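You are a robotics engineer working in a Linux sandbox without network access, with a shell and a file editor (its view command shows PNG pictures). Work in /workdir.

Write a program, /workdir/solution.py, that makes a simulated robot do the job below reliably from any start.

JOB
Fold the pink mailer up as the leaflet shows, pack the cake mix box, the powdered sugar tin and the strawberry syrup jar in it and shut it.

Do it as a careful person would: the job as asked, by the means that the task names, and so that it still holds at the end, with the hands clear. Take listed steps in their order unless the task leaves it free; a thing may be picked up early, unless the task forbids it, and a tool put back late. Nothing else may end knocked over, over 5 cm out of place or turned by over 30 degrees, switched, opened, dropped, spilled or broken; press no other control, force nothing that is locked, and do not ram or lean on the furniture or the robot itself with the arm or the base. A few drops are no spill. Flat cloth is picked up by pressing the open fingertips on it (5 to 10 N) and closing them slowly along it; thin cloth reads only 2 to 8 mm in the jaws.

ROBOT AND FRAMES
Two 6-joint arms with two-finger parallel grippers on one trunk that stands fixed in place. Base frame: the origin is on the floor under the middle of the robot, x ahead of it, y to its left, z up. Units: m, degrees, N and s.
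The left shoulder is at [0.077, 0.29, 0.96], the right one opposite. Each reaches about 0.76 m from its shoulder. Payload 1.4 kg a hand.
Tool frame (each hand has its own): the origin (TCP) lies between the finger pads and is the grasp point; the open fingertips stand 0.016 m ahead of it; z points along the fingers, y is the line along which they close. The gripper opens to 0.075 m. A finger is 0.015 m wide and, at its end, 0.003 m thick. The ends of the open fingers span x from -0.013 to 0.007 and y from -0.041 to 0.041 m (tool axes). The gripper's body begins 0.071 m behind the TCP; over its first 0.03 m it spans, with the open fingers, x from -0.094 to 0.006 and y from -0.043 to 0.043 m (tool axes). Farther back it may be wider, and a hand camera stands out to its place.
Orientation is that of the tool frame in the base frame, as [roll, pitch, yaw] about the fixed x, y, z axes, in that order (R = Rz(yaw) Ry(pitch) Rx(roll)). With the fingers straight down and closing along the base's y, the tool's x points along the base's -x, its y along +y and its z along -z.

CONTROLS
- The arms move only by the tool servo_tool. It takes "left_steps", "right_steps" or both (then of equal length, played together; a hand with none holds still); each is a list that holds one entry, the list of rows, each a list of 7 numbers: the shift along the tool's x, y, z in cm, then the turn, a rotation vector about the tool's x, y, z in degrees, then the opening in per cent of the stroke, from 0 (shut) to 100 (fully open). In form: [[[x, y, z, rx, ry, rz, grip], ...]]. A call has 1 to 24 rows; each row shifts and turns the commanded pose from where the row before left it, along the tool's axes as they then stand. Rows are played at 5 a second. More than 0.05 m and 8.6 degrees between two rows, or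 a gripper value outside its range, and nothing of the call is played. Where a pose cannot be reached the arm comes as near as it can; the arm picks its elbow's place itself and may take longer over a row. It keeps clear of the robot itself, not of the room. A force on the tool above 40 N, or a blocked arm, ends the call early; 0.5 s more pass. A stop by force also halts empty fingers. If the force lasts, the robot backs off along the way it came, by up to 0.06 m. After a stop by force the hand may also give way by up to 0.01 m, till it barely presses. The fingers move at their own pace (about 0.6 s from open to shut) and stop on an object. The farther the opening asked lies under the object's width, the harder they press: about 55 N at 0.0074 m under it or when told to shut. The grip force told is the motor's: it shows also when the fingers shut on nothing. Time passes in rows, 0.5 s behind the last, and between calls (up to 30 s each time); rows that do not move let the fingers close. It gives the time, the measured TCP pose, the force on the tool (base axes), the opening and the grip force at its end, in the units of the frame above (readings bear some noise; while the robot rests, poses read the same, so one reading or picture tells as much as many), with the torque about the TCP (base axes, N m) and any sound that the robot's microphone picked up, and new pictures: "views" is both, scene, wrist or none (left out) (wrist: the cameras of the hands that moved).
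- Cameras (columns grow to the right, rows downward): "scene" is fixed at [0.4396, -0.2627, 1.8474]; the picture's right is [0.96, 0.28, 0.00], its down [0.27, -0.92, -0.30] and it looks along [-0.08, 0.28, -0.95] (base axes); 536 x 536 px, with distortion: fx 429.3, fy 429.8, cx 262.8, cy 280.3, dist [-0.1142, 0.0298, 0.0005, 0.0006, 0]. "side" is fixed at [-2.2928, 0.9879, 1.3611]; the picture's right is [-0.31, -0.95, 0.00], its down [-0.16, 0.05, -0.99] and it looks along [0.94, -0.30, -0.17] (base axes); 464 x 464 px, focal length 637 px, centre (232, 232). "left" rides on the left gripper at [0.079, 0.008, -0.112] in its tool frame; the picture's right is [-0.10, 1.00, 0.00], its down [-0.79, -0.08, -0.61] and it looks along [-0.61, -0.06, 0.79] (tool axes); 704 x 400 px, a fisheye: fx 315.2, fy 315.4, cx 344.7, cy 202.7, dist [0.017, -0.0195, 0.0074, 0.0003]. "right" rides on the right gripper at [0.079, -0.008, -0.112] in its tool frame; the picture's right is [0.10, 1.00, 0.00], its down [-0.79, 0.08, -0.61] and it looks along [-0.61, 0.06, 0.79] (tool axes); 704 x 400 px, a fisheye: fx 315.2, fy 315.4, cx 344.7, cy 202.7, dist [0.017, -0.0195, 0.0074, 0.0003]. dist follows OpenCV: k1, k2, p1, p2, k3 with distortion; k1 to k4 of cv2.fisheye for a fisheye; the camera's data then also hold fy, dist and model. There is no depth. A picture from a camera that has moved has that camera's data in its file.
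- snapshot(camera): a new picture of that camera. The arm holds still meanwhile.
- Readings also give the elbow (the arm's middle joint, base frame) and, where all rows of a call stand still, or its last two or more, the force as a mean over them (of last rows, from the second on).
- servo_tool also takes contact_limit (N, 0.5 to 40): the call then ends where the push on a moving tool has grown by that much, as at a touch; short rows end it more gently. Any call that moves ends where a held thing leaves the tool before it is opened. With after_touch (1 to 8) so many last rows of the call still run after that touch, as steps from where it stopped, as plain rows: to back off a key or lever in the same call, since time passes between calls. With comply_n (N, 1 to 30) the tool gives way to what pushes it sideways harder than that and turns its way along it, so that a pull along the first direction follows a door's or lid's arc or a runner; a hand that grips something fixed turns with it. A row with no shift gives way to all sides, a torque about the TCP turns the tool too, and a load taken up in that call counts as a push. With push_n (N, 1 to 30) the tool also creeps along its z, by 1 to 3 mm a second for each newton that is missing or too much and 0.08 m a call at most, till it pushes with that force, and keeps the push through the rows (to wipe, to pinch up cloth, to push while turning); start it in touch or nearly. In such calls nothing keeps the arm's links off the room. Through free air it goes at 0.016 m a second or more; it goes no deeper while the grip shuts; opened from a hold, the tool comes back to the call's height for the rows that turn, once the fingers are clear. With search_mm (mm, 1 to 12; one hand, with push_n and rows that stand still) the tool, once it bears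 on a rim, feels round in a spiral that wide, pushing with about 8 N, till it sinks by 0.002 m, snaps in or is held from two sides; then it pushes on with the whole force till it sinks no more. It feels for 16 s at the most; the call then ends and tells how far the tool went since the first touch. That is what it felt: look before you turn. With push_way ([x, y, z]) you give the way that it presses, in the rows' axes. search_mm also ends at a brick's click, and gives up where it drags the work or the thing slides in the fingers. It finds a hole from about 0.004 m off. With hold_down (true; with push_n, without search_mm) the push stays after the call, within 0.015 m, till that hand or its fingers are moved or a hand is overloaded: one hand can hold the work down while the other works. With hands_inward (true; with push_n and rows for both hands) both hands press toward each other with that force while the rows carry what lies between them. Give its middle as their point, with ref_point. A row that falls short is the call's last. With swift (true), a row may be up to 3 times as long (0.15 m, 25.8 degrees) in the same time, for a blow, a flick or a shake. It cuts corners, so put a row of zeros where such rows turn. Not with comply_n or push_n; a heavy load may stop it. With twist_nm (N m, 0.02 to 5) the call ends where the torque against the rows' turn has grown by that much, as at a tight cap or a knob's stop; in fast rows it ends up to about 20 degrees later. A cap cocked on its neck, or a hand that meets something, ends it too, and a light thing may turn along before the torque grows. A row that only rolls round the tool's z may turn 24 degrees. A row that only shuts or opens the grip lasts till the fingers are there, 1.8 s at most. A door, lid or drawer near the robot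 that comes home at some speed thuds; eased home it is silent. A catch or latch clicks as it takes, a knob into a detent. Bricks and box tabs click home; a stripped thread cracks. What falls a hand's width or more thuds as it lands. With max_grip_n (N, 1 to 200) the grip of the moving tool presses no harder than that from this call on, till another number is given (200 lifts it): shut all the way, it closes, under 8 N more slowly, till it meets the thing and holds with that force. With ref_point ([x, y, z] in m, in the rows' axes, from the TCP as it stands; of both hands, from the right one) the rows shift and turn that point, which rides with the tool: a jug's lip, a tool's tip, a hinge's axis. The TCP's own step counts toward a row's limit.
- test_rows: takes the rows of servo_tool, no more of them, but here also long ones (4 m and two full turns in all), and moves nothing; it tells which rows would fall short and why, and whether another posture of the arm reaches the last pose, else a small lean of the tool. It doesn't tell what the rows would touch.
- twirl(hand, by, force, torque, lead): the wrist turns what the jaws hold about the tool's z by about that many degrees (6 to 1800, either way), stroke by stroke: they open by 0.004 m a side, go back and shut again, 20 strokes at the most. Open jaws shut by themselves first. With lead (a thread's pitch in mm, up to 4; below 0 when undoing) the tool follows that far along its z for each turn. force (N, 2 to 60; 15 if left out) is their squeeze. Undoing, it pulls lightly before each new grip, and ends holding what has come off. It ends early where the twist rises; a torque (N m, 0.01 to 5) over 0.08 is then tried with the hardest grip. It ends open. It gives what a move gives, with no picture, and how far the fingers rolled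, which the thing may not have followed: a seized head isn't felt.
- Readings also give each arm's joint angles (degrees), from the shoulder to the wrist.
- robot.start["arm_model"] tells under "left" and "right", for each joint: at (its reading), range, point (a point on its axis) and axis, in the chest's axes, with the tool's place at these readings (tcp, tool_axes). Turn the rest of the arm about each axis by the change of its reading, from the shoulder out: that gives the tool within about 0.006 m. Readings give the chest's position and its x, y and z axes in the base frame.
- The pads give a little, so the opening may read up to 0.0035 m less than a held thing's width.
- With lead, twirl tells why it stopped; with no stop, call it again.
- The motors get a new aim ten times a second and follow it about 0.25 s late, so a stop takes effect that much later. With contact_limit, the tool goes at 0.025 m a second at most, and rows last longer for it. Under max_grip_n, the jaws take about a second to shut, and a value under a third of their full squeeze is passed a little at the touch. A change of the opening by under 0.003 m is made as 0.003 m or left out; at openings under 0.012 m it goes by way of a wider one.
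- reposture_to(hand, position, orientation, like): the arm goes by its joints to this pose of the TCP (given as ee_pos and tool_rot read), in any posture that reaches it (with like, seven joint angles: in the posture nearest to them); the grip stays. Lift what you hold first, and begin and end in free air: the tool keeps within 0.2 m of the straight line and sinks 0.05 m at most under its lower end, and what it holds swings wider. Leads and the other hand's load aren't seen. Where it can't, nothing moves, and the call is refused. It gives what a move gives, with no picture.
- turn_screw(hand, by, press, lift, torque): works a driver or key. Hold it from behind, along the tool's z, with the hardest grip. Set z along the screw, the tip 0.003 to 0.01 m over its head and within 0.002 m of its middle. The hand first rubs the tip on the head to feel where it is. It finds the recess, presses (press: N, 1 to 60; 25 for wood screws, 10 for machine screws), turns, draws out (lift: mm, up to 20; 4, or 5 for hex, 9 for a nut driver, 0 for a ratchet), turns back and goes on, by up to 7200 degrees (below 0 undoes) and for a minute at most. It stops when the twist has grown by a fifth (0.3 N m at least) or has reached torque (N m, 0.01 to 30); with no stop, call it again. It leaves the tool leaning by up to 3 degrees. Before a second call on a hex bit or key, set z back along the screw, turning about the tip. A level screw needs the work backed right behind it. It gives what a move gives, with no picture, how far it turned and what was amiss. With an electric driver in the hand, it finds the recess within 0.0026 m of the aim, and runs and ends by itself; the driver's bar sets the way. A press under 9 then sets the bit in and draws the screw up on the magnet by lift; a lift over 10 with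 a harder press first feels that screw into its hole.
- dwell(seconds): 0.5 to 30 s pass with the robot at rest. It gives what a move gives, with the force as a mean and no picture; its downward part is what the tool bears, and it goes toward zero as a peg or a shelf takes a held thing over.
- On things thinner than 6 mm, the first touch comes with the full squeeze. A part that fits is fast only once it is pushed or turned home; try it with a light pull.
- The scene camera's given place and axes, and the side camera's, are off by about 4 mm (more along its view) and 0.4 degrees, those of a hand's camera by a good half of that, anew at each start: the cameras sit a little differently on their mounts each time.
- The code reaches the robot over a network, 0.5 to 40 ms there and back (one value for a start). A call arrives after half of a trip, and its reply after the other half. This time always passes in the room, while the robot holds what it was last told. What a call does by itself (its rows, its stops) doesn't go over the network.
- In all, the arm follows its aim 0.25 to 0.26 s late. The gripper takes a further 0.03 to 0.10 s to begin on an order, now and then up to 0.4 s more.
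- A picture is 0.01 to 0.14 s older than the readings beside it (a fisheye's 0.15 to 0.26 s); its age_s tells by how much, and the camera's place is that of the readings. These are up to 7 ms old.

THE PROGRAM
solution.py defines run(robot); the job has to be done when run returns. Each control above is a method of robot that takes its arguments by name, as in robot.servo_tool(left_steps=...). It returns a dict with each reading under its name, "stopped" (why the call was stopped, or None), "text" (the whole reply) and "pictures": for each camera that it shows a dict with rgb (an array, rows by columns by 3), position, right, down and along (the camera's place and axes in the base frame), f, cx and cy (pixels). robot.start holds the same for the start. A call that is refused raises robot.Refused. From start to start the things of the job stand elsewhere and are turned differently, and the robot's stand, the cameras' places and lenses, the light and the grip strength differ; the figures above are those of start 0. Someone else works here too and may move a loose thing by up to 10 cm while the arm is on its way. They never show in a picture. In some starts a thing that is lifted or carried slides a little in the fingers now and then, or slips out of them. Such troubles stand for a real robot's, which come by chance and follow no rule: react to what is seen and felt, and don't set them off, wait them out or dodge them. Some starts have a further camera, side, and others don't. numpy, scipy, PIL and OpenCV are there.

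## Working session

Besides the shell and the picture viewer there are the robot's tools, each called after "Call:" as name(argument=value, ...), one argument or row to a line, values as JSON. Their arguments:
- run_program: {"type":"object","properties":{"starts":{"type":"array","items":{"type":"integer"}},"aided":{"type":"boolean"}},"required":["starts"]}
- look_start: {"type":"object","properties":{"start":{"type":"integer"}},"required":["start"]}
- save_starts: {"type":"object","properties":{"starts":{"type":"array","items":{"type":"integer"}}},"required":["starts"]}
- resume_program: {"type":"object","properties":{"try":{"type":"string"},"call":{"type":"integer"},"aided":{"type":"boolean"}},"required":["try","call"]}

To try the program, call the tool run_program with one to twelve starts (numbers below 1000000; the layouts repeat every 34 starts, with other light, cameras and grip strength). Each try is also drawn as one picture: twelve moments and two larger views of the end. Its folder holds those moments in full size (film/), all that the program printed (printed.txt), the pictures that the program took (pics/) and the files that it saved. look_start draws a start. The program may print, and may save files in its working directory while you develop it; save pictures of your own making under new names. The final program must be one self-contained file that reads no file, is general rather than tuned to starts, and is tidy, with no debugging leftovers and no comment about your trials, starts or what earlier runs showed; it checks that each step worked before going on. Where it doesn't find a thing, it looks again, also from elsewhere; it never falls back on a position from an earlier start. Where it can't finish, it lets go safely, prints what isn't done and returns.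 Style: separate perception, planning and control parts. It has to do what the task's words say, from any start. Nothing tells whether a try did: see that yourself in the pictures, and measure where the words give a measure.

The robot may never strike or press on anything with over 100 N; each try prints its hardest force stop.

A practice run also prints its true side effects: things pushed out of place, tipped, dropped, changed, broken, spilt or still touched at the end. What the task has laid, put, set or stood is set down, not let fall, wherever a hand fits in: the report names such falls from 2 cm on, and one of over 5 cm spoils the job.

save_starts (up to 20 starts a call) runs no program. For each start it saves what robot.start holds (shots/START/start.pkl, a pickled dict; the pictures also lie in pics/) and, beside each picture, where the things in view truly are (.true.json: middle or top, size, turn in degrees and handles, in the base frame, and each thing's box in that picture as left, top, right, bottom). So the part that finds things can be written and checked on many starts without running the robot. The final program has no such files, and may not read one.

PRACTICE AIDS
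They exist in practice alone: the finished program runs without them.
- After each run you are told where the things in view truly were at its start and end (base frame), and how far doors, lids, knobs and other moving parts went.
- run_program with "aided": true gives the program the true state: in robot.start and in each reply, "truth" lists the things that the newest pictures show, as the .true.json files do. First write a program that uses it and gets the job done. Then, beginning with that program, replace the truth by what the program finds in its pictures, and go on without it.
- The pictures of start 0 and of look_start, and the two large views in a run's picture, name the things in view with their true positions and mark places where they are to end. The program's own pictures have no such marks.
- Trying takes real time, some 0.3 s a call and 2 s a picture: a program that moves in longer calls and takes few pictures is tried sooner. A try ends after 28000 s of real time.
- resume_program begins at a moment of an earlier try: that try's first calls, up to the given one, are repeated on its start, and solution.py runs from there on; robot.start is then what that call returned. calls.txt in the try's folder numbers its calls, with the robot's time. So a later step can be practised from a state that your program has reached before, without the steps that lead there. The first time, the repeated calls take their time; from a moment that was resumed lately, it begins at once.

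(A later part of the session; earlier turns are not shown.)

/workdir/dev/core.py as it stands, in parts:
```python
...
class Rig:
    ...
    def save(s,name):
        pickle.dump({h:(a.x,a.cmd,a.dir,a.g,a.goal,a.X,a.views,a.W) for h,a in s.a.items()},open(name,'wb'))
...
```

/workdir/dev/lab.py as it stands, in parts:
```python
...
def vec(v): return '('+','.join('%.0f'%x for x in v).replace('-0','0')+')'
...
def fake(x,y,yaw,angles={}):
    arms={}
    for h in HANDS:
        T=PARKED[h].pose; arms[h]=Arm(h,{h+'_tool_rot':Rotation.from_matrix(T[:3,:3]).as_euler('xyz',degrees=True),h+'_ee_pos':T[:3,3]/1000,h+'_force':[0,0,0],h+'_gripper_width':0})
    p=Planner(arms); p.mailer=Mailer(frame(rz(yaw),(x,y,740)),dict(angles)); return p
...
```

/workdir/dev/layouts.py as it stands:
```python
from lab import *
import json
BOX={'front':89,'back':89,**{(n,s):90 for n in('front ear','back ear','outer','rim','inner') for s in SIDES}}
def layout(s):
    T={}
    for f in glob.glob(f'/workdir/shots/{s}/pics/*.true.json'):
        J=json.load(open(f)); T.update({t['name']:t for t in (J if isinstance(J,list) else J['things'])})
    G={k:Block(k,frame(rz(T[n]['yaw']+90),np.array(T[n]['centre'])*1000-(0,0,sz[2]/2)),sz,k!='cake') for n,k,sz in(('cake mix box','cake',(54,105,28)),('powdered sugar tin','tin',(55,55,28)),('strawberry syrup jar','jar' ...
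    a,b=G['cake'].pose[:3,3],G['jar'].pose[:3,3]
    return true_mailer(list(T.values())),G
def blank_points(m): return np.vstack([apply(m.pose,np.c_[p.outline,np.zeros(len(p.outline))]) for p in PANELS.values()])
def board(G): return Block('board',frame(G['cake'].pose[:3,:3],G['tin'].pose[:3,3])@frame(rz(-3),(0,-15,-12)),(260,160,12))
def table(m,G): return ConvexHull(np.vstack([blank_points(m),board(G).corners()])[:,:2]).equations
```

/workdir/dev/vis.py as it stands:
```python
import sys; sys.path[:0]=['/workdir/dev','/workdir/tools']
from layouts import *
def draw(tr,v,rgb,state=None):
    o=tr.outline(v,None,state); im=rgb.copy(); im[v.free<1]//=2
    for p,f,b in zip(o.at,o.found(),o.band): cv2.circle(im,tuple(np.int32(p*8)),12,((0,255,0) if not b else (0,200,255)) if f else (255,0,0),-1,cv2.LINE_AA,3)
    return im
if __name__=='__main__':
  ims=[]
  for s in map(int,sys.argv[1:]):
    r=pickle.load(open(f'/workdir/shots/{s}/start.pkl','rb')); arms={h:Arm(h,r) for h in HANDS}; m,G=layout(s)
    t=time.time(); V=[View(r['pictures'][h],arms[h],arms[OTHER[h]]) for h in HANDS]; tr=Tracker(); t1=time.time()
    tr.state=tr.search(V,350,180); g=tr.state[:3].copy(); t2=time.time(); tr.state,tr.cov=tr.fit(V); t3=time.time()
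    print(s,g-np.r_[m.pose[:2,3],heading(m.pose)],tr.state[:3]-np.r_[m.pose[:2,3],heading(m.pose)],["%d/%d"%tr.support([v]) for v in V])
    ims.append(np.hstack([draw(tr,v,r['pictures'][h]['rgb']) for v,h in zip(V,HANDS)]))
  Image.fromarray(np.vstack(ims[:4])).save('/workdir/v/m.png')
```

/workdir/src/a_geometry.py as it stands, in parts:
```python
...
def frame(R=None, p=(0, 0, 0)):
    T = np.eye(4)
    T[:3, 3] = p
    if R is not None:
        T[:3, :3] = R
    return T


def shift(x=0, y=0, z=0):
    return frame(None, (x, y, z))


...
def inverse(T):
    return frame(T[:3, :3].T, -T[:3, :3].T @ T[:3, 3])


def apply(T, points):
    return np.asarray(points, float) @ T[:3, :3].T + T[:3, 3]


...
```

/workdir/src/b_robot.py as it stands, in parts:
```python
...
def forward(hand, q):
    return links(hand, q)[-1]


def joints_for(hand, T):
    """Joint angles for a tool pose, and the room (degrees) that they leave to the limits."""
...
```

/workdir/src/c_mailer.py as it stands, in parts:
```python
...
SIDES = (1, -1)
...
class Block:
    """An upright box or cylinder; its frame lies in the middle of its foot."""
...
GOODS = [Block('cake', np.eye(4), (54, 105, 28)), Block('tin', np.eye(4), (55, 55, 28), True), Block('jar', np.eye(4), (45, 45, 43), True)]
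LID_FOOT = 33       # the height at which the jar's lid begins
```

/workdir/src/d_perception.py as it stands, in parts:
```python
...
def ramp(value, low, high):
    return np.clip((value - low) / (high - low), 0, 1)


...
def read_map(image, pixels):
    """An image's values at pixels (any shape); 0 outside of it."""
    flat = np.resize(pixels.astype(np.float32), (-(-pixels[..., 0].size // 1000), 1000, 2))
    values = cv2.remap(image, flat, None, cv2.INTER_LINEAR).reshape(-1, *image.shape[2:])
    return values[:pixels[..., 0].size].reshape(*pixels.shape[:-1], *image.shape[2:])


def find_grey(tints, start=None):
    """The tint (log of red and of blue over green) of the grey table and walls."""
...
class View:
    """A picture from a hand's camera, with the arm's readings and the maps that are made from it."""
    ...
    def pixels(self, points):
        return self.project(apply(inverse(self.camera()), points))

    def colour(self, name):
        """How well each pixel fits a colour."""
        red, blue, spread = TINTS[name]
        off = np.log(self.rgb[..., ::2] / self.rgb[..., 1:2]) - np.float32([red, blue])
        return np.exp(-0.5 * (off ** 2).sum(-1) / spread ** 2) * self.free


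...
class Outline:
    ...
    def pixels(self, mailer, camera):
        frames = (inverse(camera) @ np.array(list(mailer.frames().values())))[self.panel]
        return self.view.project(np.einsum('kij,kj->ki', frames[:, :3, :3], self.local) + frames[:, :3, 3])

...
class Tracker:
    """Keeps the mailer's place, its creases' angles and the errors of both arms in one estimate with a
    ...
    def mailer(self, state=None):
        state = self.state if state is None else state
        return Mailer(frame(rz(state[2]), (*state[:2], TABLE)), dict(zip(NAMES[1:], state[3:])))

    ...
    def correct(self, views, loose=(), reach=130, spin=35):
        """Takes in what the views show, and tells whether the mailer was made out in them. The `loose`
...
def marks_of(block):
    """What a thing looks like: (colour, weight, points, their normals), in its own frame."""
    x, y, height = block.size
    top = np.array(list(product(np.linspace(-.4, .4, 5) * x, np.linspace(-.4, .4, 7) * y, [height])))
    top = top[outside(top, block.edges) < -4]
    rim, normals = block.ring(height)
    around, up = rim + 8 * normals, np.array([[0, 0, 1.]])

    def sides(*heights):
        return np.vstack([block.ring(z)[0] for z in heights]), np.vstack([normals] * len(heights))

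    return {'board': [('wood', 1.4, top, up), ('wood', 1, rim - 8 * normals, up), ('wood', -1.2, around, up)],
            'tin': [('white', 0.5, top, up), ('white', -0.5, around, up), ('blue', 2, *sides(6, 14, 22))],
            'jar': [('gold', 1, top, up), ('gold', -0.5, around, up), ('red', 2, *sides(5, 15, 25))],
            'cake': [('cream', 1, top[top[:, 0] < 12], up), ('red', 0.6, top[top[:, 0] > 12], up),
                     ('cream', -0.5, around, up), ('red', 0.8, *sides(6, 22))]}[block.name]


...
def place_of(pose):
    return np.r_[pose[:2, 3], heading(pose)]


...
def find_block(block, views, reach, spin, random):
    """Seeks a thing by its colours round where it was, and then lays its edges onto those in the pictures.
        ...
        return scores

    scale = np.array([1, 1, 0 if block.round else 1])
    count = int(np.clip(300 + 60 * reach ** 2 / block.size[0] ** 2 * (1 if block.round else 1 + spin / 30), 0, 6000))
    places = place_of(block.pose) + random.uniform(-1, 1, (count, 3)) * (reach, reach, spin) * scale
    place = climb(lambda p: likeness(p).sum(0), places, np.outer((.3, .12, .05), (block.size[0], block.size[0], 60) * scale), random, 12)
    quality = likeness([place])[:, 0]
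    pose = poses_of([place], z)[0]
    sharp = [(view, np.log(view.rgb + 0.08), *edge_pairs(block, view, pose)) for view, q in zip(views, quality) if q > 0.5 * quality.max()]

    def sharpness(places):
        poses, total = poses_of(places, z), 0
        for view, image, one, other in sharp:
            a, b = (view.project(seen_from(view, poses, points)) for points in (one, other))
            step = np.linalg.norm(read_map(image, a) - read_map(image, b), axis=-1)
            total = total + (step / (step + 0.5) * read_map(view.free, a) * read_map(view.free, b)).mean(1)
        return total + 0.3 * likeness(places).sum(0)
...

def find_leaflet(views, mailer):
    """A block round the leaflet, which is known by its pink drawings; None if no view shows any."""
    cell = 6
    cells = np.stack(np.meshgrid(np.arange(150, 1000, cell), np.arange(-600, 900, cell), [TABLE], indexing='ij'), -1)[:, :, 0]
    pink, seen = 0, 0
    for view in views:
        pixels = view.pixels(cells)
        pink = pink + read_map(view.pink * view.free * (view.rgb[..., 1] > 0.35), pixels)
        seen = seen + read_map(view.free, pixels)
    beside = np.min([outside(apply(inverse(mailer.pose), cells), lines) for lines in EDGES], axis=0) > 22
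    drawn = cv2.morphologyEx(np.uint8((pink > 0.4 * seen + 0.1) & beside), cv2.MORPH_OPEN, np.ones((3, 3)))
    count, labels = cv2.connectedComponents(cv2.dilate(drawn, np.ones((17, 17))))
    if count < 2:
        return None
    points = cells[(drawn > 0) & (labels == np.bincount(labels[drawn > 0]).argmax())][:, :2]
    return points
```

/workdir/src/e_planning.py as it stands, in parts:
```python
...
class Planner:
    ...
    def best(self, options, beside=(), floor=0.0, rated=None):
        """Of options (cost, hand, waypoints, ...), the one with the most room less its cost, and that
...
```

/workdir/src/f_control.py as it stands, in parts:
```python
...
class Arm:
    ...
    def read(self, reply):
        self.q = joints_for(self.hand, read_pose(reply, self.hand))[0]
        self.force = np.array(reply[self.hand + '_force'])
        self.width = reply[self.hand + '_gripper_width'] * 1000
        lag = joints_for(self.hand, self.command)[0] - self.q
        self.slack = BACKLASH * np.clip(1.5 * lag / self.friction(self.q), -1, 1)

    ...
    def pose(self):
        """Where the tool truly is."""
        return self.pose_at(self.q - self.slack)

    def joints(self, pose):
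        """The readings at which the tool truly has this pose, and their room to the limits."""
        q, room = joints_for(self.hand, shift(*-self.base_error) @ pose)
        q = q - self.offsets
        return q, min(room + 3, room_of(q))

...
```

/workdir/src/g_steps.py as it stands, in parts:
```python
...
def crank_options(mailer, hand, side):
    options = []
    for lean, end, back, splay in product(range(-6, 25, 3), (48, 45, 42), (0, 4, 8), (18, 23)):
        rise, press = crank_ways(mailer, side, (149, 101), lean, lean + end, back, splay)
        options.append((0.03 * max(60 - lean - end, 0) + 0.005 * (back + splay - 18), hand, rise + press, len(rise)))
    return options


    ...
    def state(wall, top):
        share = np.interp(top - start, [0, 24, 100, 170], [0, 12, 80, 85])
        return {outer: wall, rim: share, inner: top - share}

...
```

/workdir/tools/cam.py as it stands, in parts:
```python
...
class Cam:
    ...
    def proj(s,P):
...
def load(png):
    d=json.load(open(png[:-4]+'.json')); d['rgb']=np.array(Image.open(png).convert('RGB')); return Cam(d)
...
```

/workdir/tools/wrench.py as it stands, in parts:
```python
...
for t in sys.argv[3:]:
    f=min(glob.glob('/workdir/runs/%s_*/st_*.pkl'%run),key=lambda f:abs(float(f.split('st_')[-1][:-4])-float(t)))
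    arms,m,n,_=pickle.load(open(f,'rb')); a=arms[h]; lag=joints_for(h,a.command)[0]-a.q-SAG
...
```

View /workdir/v/m.png

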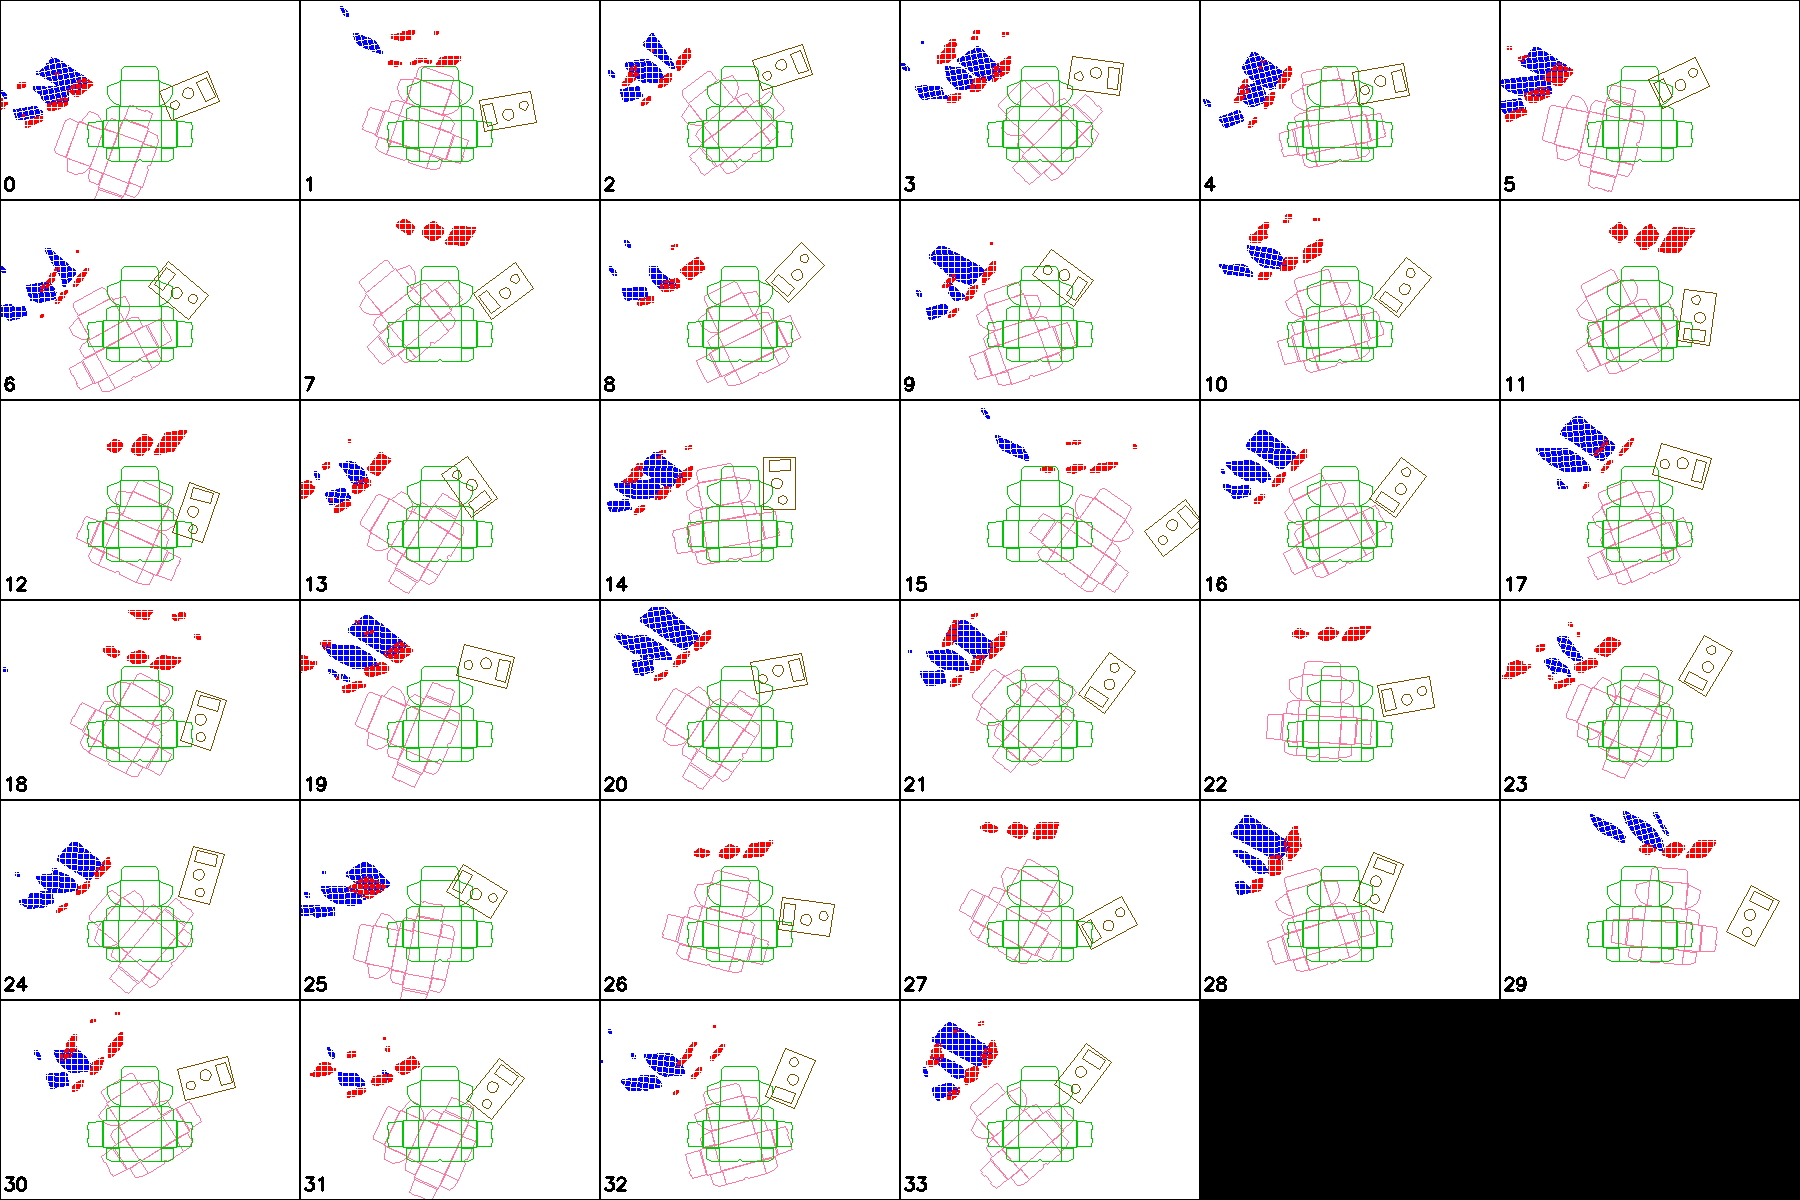

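```bash
cd /workdir; cat >> dev/vis.py <<'E'
def old_shot(f):
    h='left' if 'left' in f[-10:] else 'right'
    pic,P,Fq,err,w,m,oth=pickle.load(open(f,'rb')); p=fake(0,0,0); a=p.arms[h]; a.errors=err; a.q=joints_for(h,Fq)[0]; a.slack=a.q-a.joints(P)[0]; a.width=w
    b=p.arms[OTHER[h]]; b.q=oth[b.hand][2]; b.width=oth[b.hand][1]; b.errors[6:9]=oth[b.hand][0][:3,3]-forward(b.hand,b.q)[:3,3]
    return View(pic,a,b,np.zeros(2)),m,pic
E
cat > /tmp/l2.py <<'E'
import sys; sys.path[:0]=['/workdir/dev','/workdir/tools']
from vis import *
import cam
from scipy.optimize import differential_evolution as de
V=[old_shot('/workdir/runs/'+f)[0] for f in('028_start16/shot_a_left.pkl','048_start16/shot_a_left.pkl','054_start16/shot_a_right.pkl','031_start16/shot_c_left.pkl')]
c=cam.load('/workdir/shots/16/pics/000_scene.png'); v=View.__new__(View); v.rgb=c.rgb.astype(np.float32)/200+.01; v.free=np.ones(c.rgb.shape[:2],np.float32); v.pixels=lambda P:c.proj(P/1000); V.append(v)
def grid(p,U,W): return apply(frame(rz(p[1]),(660,400,740))@shift(0,p[0],0)@frame(rx(p[2])),np.dstack([*np.meshgrid(U,W),np.zeros((len(W),len(U)))]))
M=[cv2.GaussianBlur(np.log(v.rgb[...,0]/v.rgb[...,1]),(0,0),1.5) for v in V]
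def cost(p):
    P=grid(p,np.arange(-200,200,5),np.arange(10,200,5)); R=[(read_map(m,v.pixels(P)),read_map(v.free,v.pixels(P))>.99) for v,m in zip(V,M)]; t=0
    for i in range(5):
        for j in range(i):
            k=R[i][1]&R[j][1]
            if k.sum()>100: t+=np.corrcoef(R[i][0][k],R[j][0][k])[0,1]
    return -t
o=de(cost,[(-120,120),(-70,-20),(40,90)],seed=0,popsize=12,maxiter=25); print(o.x,o.fun)
P=grid(o.x,np.arange(-300,300,1.),np.arange(340,-40,-1.)); ims=[]
for v in (V[0],V[1],V[2],V[4]):
    im=np.uint8(np.clip(read_map(v.rgb,v.pixels(P))*200,0,255))
    for a in range(0,600,50): cv2.line(im,(a,0),(a,380),(0,255,0)); cv2.putText(im,str(a-300),(a,375),0,.35,(0,0,255))
    for a in range(40,380,50): cv2.line(im,(0,a),(600,a),(0,255,0)); cv2.putText(im,str(340-a),(0,a),0,.35,(0,0,255))
    ims.append(im)
Image.fromarray(np.vstack([np.hstack(ims[:2]),np.hstack(ims[2:])])).save('/workdir/v/m.png')
E
python3 /tmp/l2.py
```

```text
[-36.  -43.3  59.8] -8.836130623530684
```

View /workdir/v/m.png

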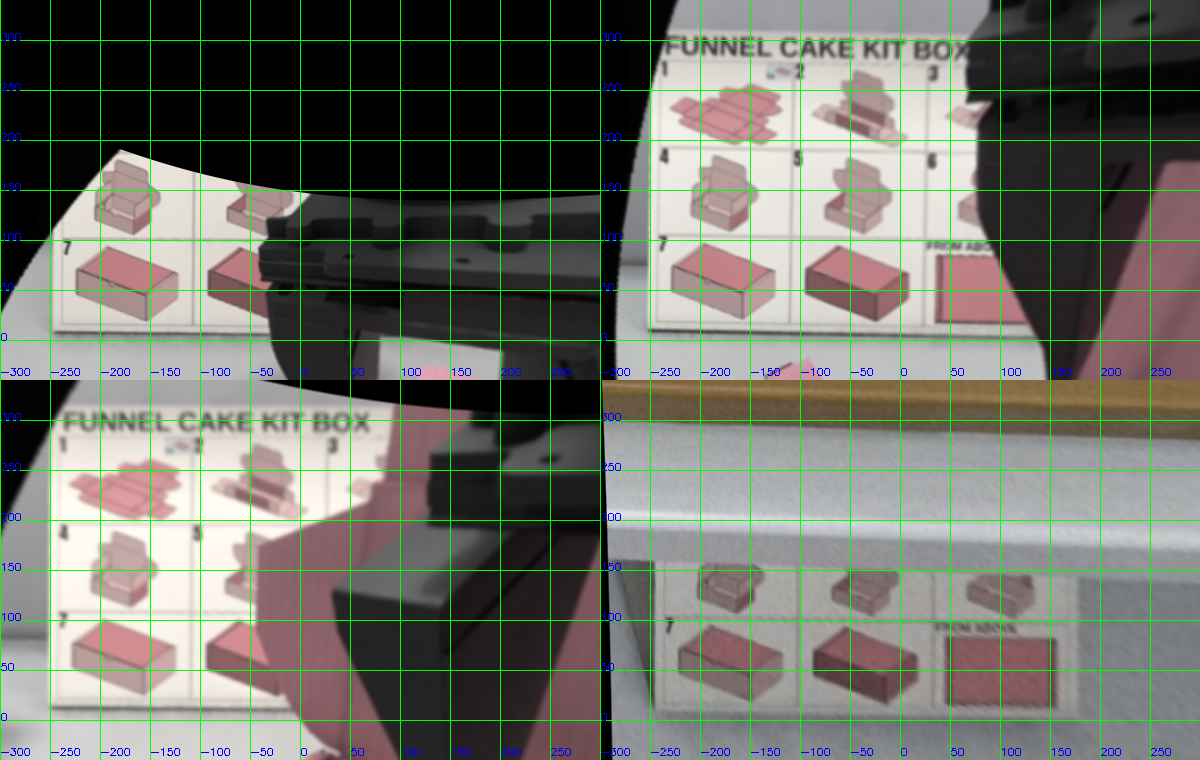

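```bash
cd /workdir; python3 - <<'E'
p='src/d_perception.py'; s=open(p).read()
s=s[:s.index("\n\ndef find_leaflet")]
s=s.replace('''        """How well each pixel fits a colour."""
''','''        """How well each pixel fits a colour."""
        if name == 'pink':
            return self.pink * self.free
''')
s=s.replace('''    return {'board':''','''    def printed(xs, ys):
        return apply(SHEET, list(product(xs, ys, [0]))), SHEET[None, :3, 2]

    return {'leaflet': [('pink', 1.3, *printed(np.add.outer((-135, 0, 135), (-35, 0, 35)).ravel(), (42, 68))),
                        ('pink', 1, *printed((-135, 0, 135), (135, 155, 230))),
                        ('pink', -1.5, *printed((-290, -250, -205, -68, 68, 205, 250, 290), (40, 70, 145, 230))),
                        ('pink', -1.5, *printed(range(-180, 181, 45), (-45, -15, 8, 103)))],
            'board':''')
s=s.replace("if q > 0.5 * quality.max()]","if q > 0.5 * quality.max() and block.name != 'leaflet']")
open(p,'w').write(s)
p='src/c_mailer.py'; s=open(p).read()
s=s.replace("LID_FOOT =","""LEAFLET = Block('leaflet', frame(rz(-70), (750, 350, TABLE)), (424, 170, 265))
SHEET = frame(rx(60), (0, -85, 0))      # the leaflet's face, in its frame
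LID_FOOT =""")
open(p,'w').write(s)
E
cat > /tmp/leaf.py <<'E'
import sys; sys.path[:0]=['/workdir/dev','/workdir/tools']
from vis import *
import cam
L={}; ims=[]
for s in range(34):
    r=pickle.load(open(f'/workdir/shots/{s}/start.pkl','rb')); arms={h:Arm(h,r) for h in HANDS}; m,G=layout(s)
    V=[View(r['pictures'][h],arms[h],arms[OTHER[h]]) for h in HANDS]; tr=Tracker(); ok=tr.correct(V,(),350,180)
    for h in HANDS: arms[h].errors=tr.state[tr.ERRORS[h]]
    D=m.pose@inverse(tr.mailer().pose); a,qa=find_block(LEAFLET,V,400,80,tr.random)
    c=cam.Cam(r['pictures']['scene']); v=View.__new__(View); rgb=cv2.GaussianBlur(c.rgb.astype(np.float32),(0,0),.8)+2; b=rgb[::3,::3].reshape(-1,3); b=b[b[:,1]>70]; g=find_grey(np.log(b[:,::2]/b[:,1:2]))
    v.rgb=rgb/np.float32(np.percentile(b,80)*np.exp([g[0],0,g[1]])); red,green,blue=v.rgb.transpose(2,0,1); mg=np.maximum(red-green+.8*(blue-green),0)
    v.pink=ramp(mg/(red+.15),.07,.19)*ramp(blue/green,.92,1)*ramp(red/green,3.2,2.4); v.free=np.ones_like(red); C=frame(c.R,c.p*1000); v.camera=lambda:C; v.project=lambda P:c.proj(apply(C,P)/1000)
    b,qb=find_block(LEAFLET,[v],400,80,tr.random); L[s]=b.pose if qb>qa else D@a.pose
    print(s,vec(place_of(b.pose)),vec(place_of(D@a.pose)-place_of(b.pose)),'%.2f %.2f'%(qa,qb),vec(place_of(inverse(m.pose)@L[s])),end=' | ' if s%2==0 else '\n')
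pickle.dump(L,open('/workdir/dev/leaflets.pkl','wb'))
E
python3 /tmp/leaf.py; cat > tools/cmap.py <<'E'
import sys; sys.path.insert(0,'/workdir/dev')
from layouts import *
R={}
for g in list(product(range(320,451,15),(50,125,200,260),range(-105,-54,5)))[int(sys.argv[1])::2]:
    p=fake(*g,{'front':87,**{(n,s):88 for n in('front ear','back ear') for s in SIDES},**{('inner',s):20 for s in SIDES}})
    c,v=p.best(crank_options(p.mailer,'left',-1),floor=-.15); R[g]=v if c else -1
pickle.dump(R,open('/tmp/cmap_%s.pkl'%sys.argv[1],'wb'))
E
(python3 tools/cmap.py 0 & python3 tools/cmap.py 1; wait); python3 - <<'E'
import pickle
R={**pickle.load(open('/tmp/cmap_0.pkl','rb')),**pickle.load(open('/tmp/cmap_1.pkl','rb'))}
print('     '+' '.join('%4d'%a for a in range(-105,-54,5)))
for x in range(320,451,15): print(x,' '+' '.join(''.join('.' if R[x,y,a]<-.1 else '-' if R[x,y,a]<0 else str(int(R[x,y,a]*10)) for y in(50,125,200,260)) for a in range(-105,-54,5)))
E
```

```text
0 (454,398,-20) (110,108,-33) 0.58 0.58 (110,268,0) | 1 (515,301,-31) (-212,-173,-42) 0.52 0.69 (-119,108,78)
2 (368,252,-1) (9,-226,-44) 0.70 0.84 (-116,75,50) | 3 (372,152,-148) (245,290,85) 0.60 0.72 (-85,114,-103)
4 (559,505,-33) (-218,-504,-40) 0.51 0.89 (-323,252,46) | 5 (600,604,-41) (-202,-440,34) 0.67 0.84 (152,407,-28)
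6 (332,343,-167) (240,238,122) 0.62 0.71 (-102,117,-106) | 7 (901,171,-106) (-495,-42,52) 0.60 0.84 (337,326,-55)
8 (383,12,28) (-138,50,-31) 0.51 0.75 (75,51,92) | 9 (272,282,-83) (132,-163,60) 0.45 0.85 (-98,9,-11)
10 (741,389,-61) (-342,-397,28) 0.45 0.85 (-120,436,12) | 11 (849,124,-91) (-508,-57,40) 0.56 0.97 (257,410,-29)
12 (811,159,-80) (-484,-92,91) 0.66 0.99 (-206,458,34) | 13 (645,514,-39) (-263,-445,12) 0.59 0.96 (88,455,-8)
14 (616,532,-51) (-14,4,-4) 0.62 0.77 (-317,290,29) | 15 (302,7,-151) (1064,629,31) 0.46 0.67 (-94,-46,-26)
16 (362,283,-175) (-11,-280,128) 0.68 0.69 (-134,84,-112) | 17 (365,277,-179) (-11,-299,143) 0.53 0.71 (-143,122,-111)
18 (795,152,-104) (-488,-150,37) 0.60 0.93 (-186,401,17) | 19 (732,399,-57) (-365,-283,27) 0.53 0.90 (244,339,-34)
20 (785,440,-48) (0,27,-7) 0.61 0.82 (228,444,-14) | 21 (722,474,-51) (-330,-420,3) 0.75 0.83 (11,455,-11)
22 (897,202,-88) (-555,-84,28) 0.54 0.95 (-25,493,5) | 23 (458,60,-1) (-133,44,-23) 0.59 0.69 (63,-49,22)
24 (341,200,-153) (286,226,99) 0.69 0.76 (-83,136,-114) | 25 (289,134,-30) (295,401,-19) 0.57 0.69 (23,-51,-19)
26 (807,205,-86) (-496,-183,18) 0.55 0.89 (-103,442,19) | 27 (914,222,-95) (-631,-125,97) 0.50 0.99 (-222,440,25)
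28 (270,197,-120) (73,-108,61) 0.37 0.59 (-30,-88,-48) | 29 (815,-8,-84) (19,117,-7) 0.32 0.88 (-51,439,11)
30 (371,155,-147) (-115,-89,93) 0.54 0.76 (-87,72,-89) | 31 (695,376,-62) (-313,-391,34) 0.45 1.06 (245,419,-39)
32 (325,307,-159) (286,195,111) 0.63 0.63 (-293,419,26) | 33 (680,487,-43) (-304,-288,-65) 0.68 0.86 (-8,480,6)
     -105 -100  -95  -90  -85  -80  -75  -70  -65  -60  -55
320  2333 0023 .... .... .... .... .... .... .... .... ....
335  1333 2333 -.02 .... .... .... .... .... .... .... ....
350  0233 1233 2333 ...1 .... .... .... .... .... .... ....
365  0122 0122 1232 2233 ...0 .... .... .... .... .... ....
380  -011 0111 0122 1222 2222 ...- .... .... .... .... ....
395  .000 -000 0011 0111 1221 2222 0-.- .... .... .... ....
410  .--- .-00 -000 0000 0110 1221 2222 1-.0 -... -... ....
425  .... ..-- .--- .000 -000 0110 1111 2221 3210 2--. --..
440  .... .... .... ..-- .-0- -000 0000 1110 2221 3322 3200
```

```bash
cd /workdir; ls; wc -l src/*.py dev/*.py tools/*
```

```text
dev
pics
runs
shots
solution.py
src
start0
tools
v
    101 src/a_geometry.py
    126 src/b_robot.py
    124 src/c_mailer.py
    445 src/d_perception.py
    218 src/e_planning.py
    193 src/f_control.py
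    410 src/g_steps.py
    328 src/h_job.py
     61 dev/body.py
    143 dev/core.py
     43 dev/flat.py
     51 dev/kin.py
    129 dev/lab.py
     13 dev/layouts.py
     22 dev/sk.py
     20 dev/vis.py
      0 tools/__pycache__
      4 tools/build.py
     34 tools/cam.py
      7 tools/cmap.py
      8 tools/crop.py
     21 tools/dry.py
     42 tools/fitcol.py
     47 tools/fmap.py
     23 tools/fric.py
      7 tools/fshow.py
      2 tools/log
     14 tools/mont.py
     12 tools/packs.py
     18 tools/topall.py
     12 tools/wrench.py
   2678 total
```

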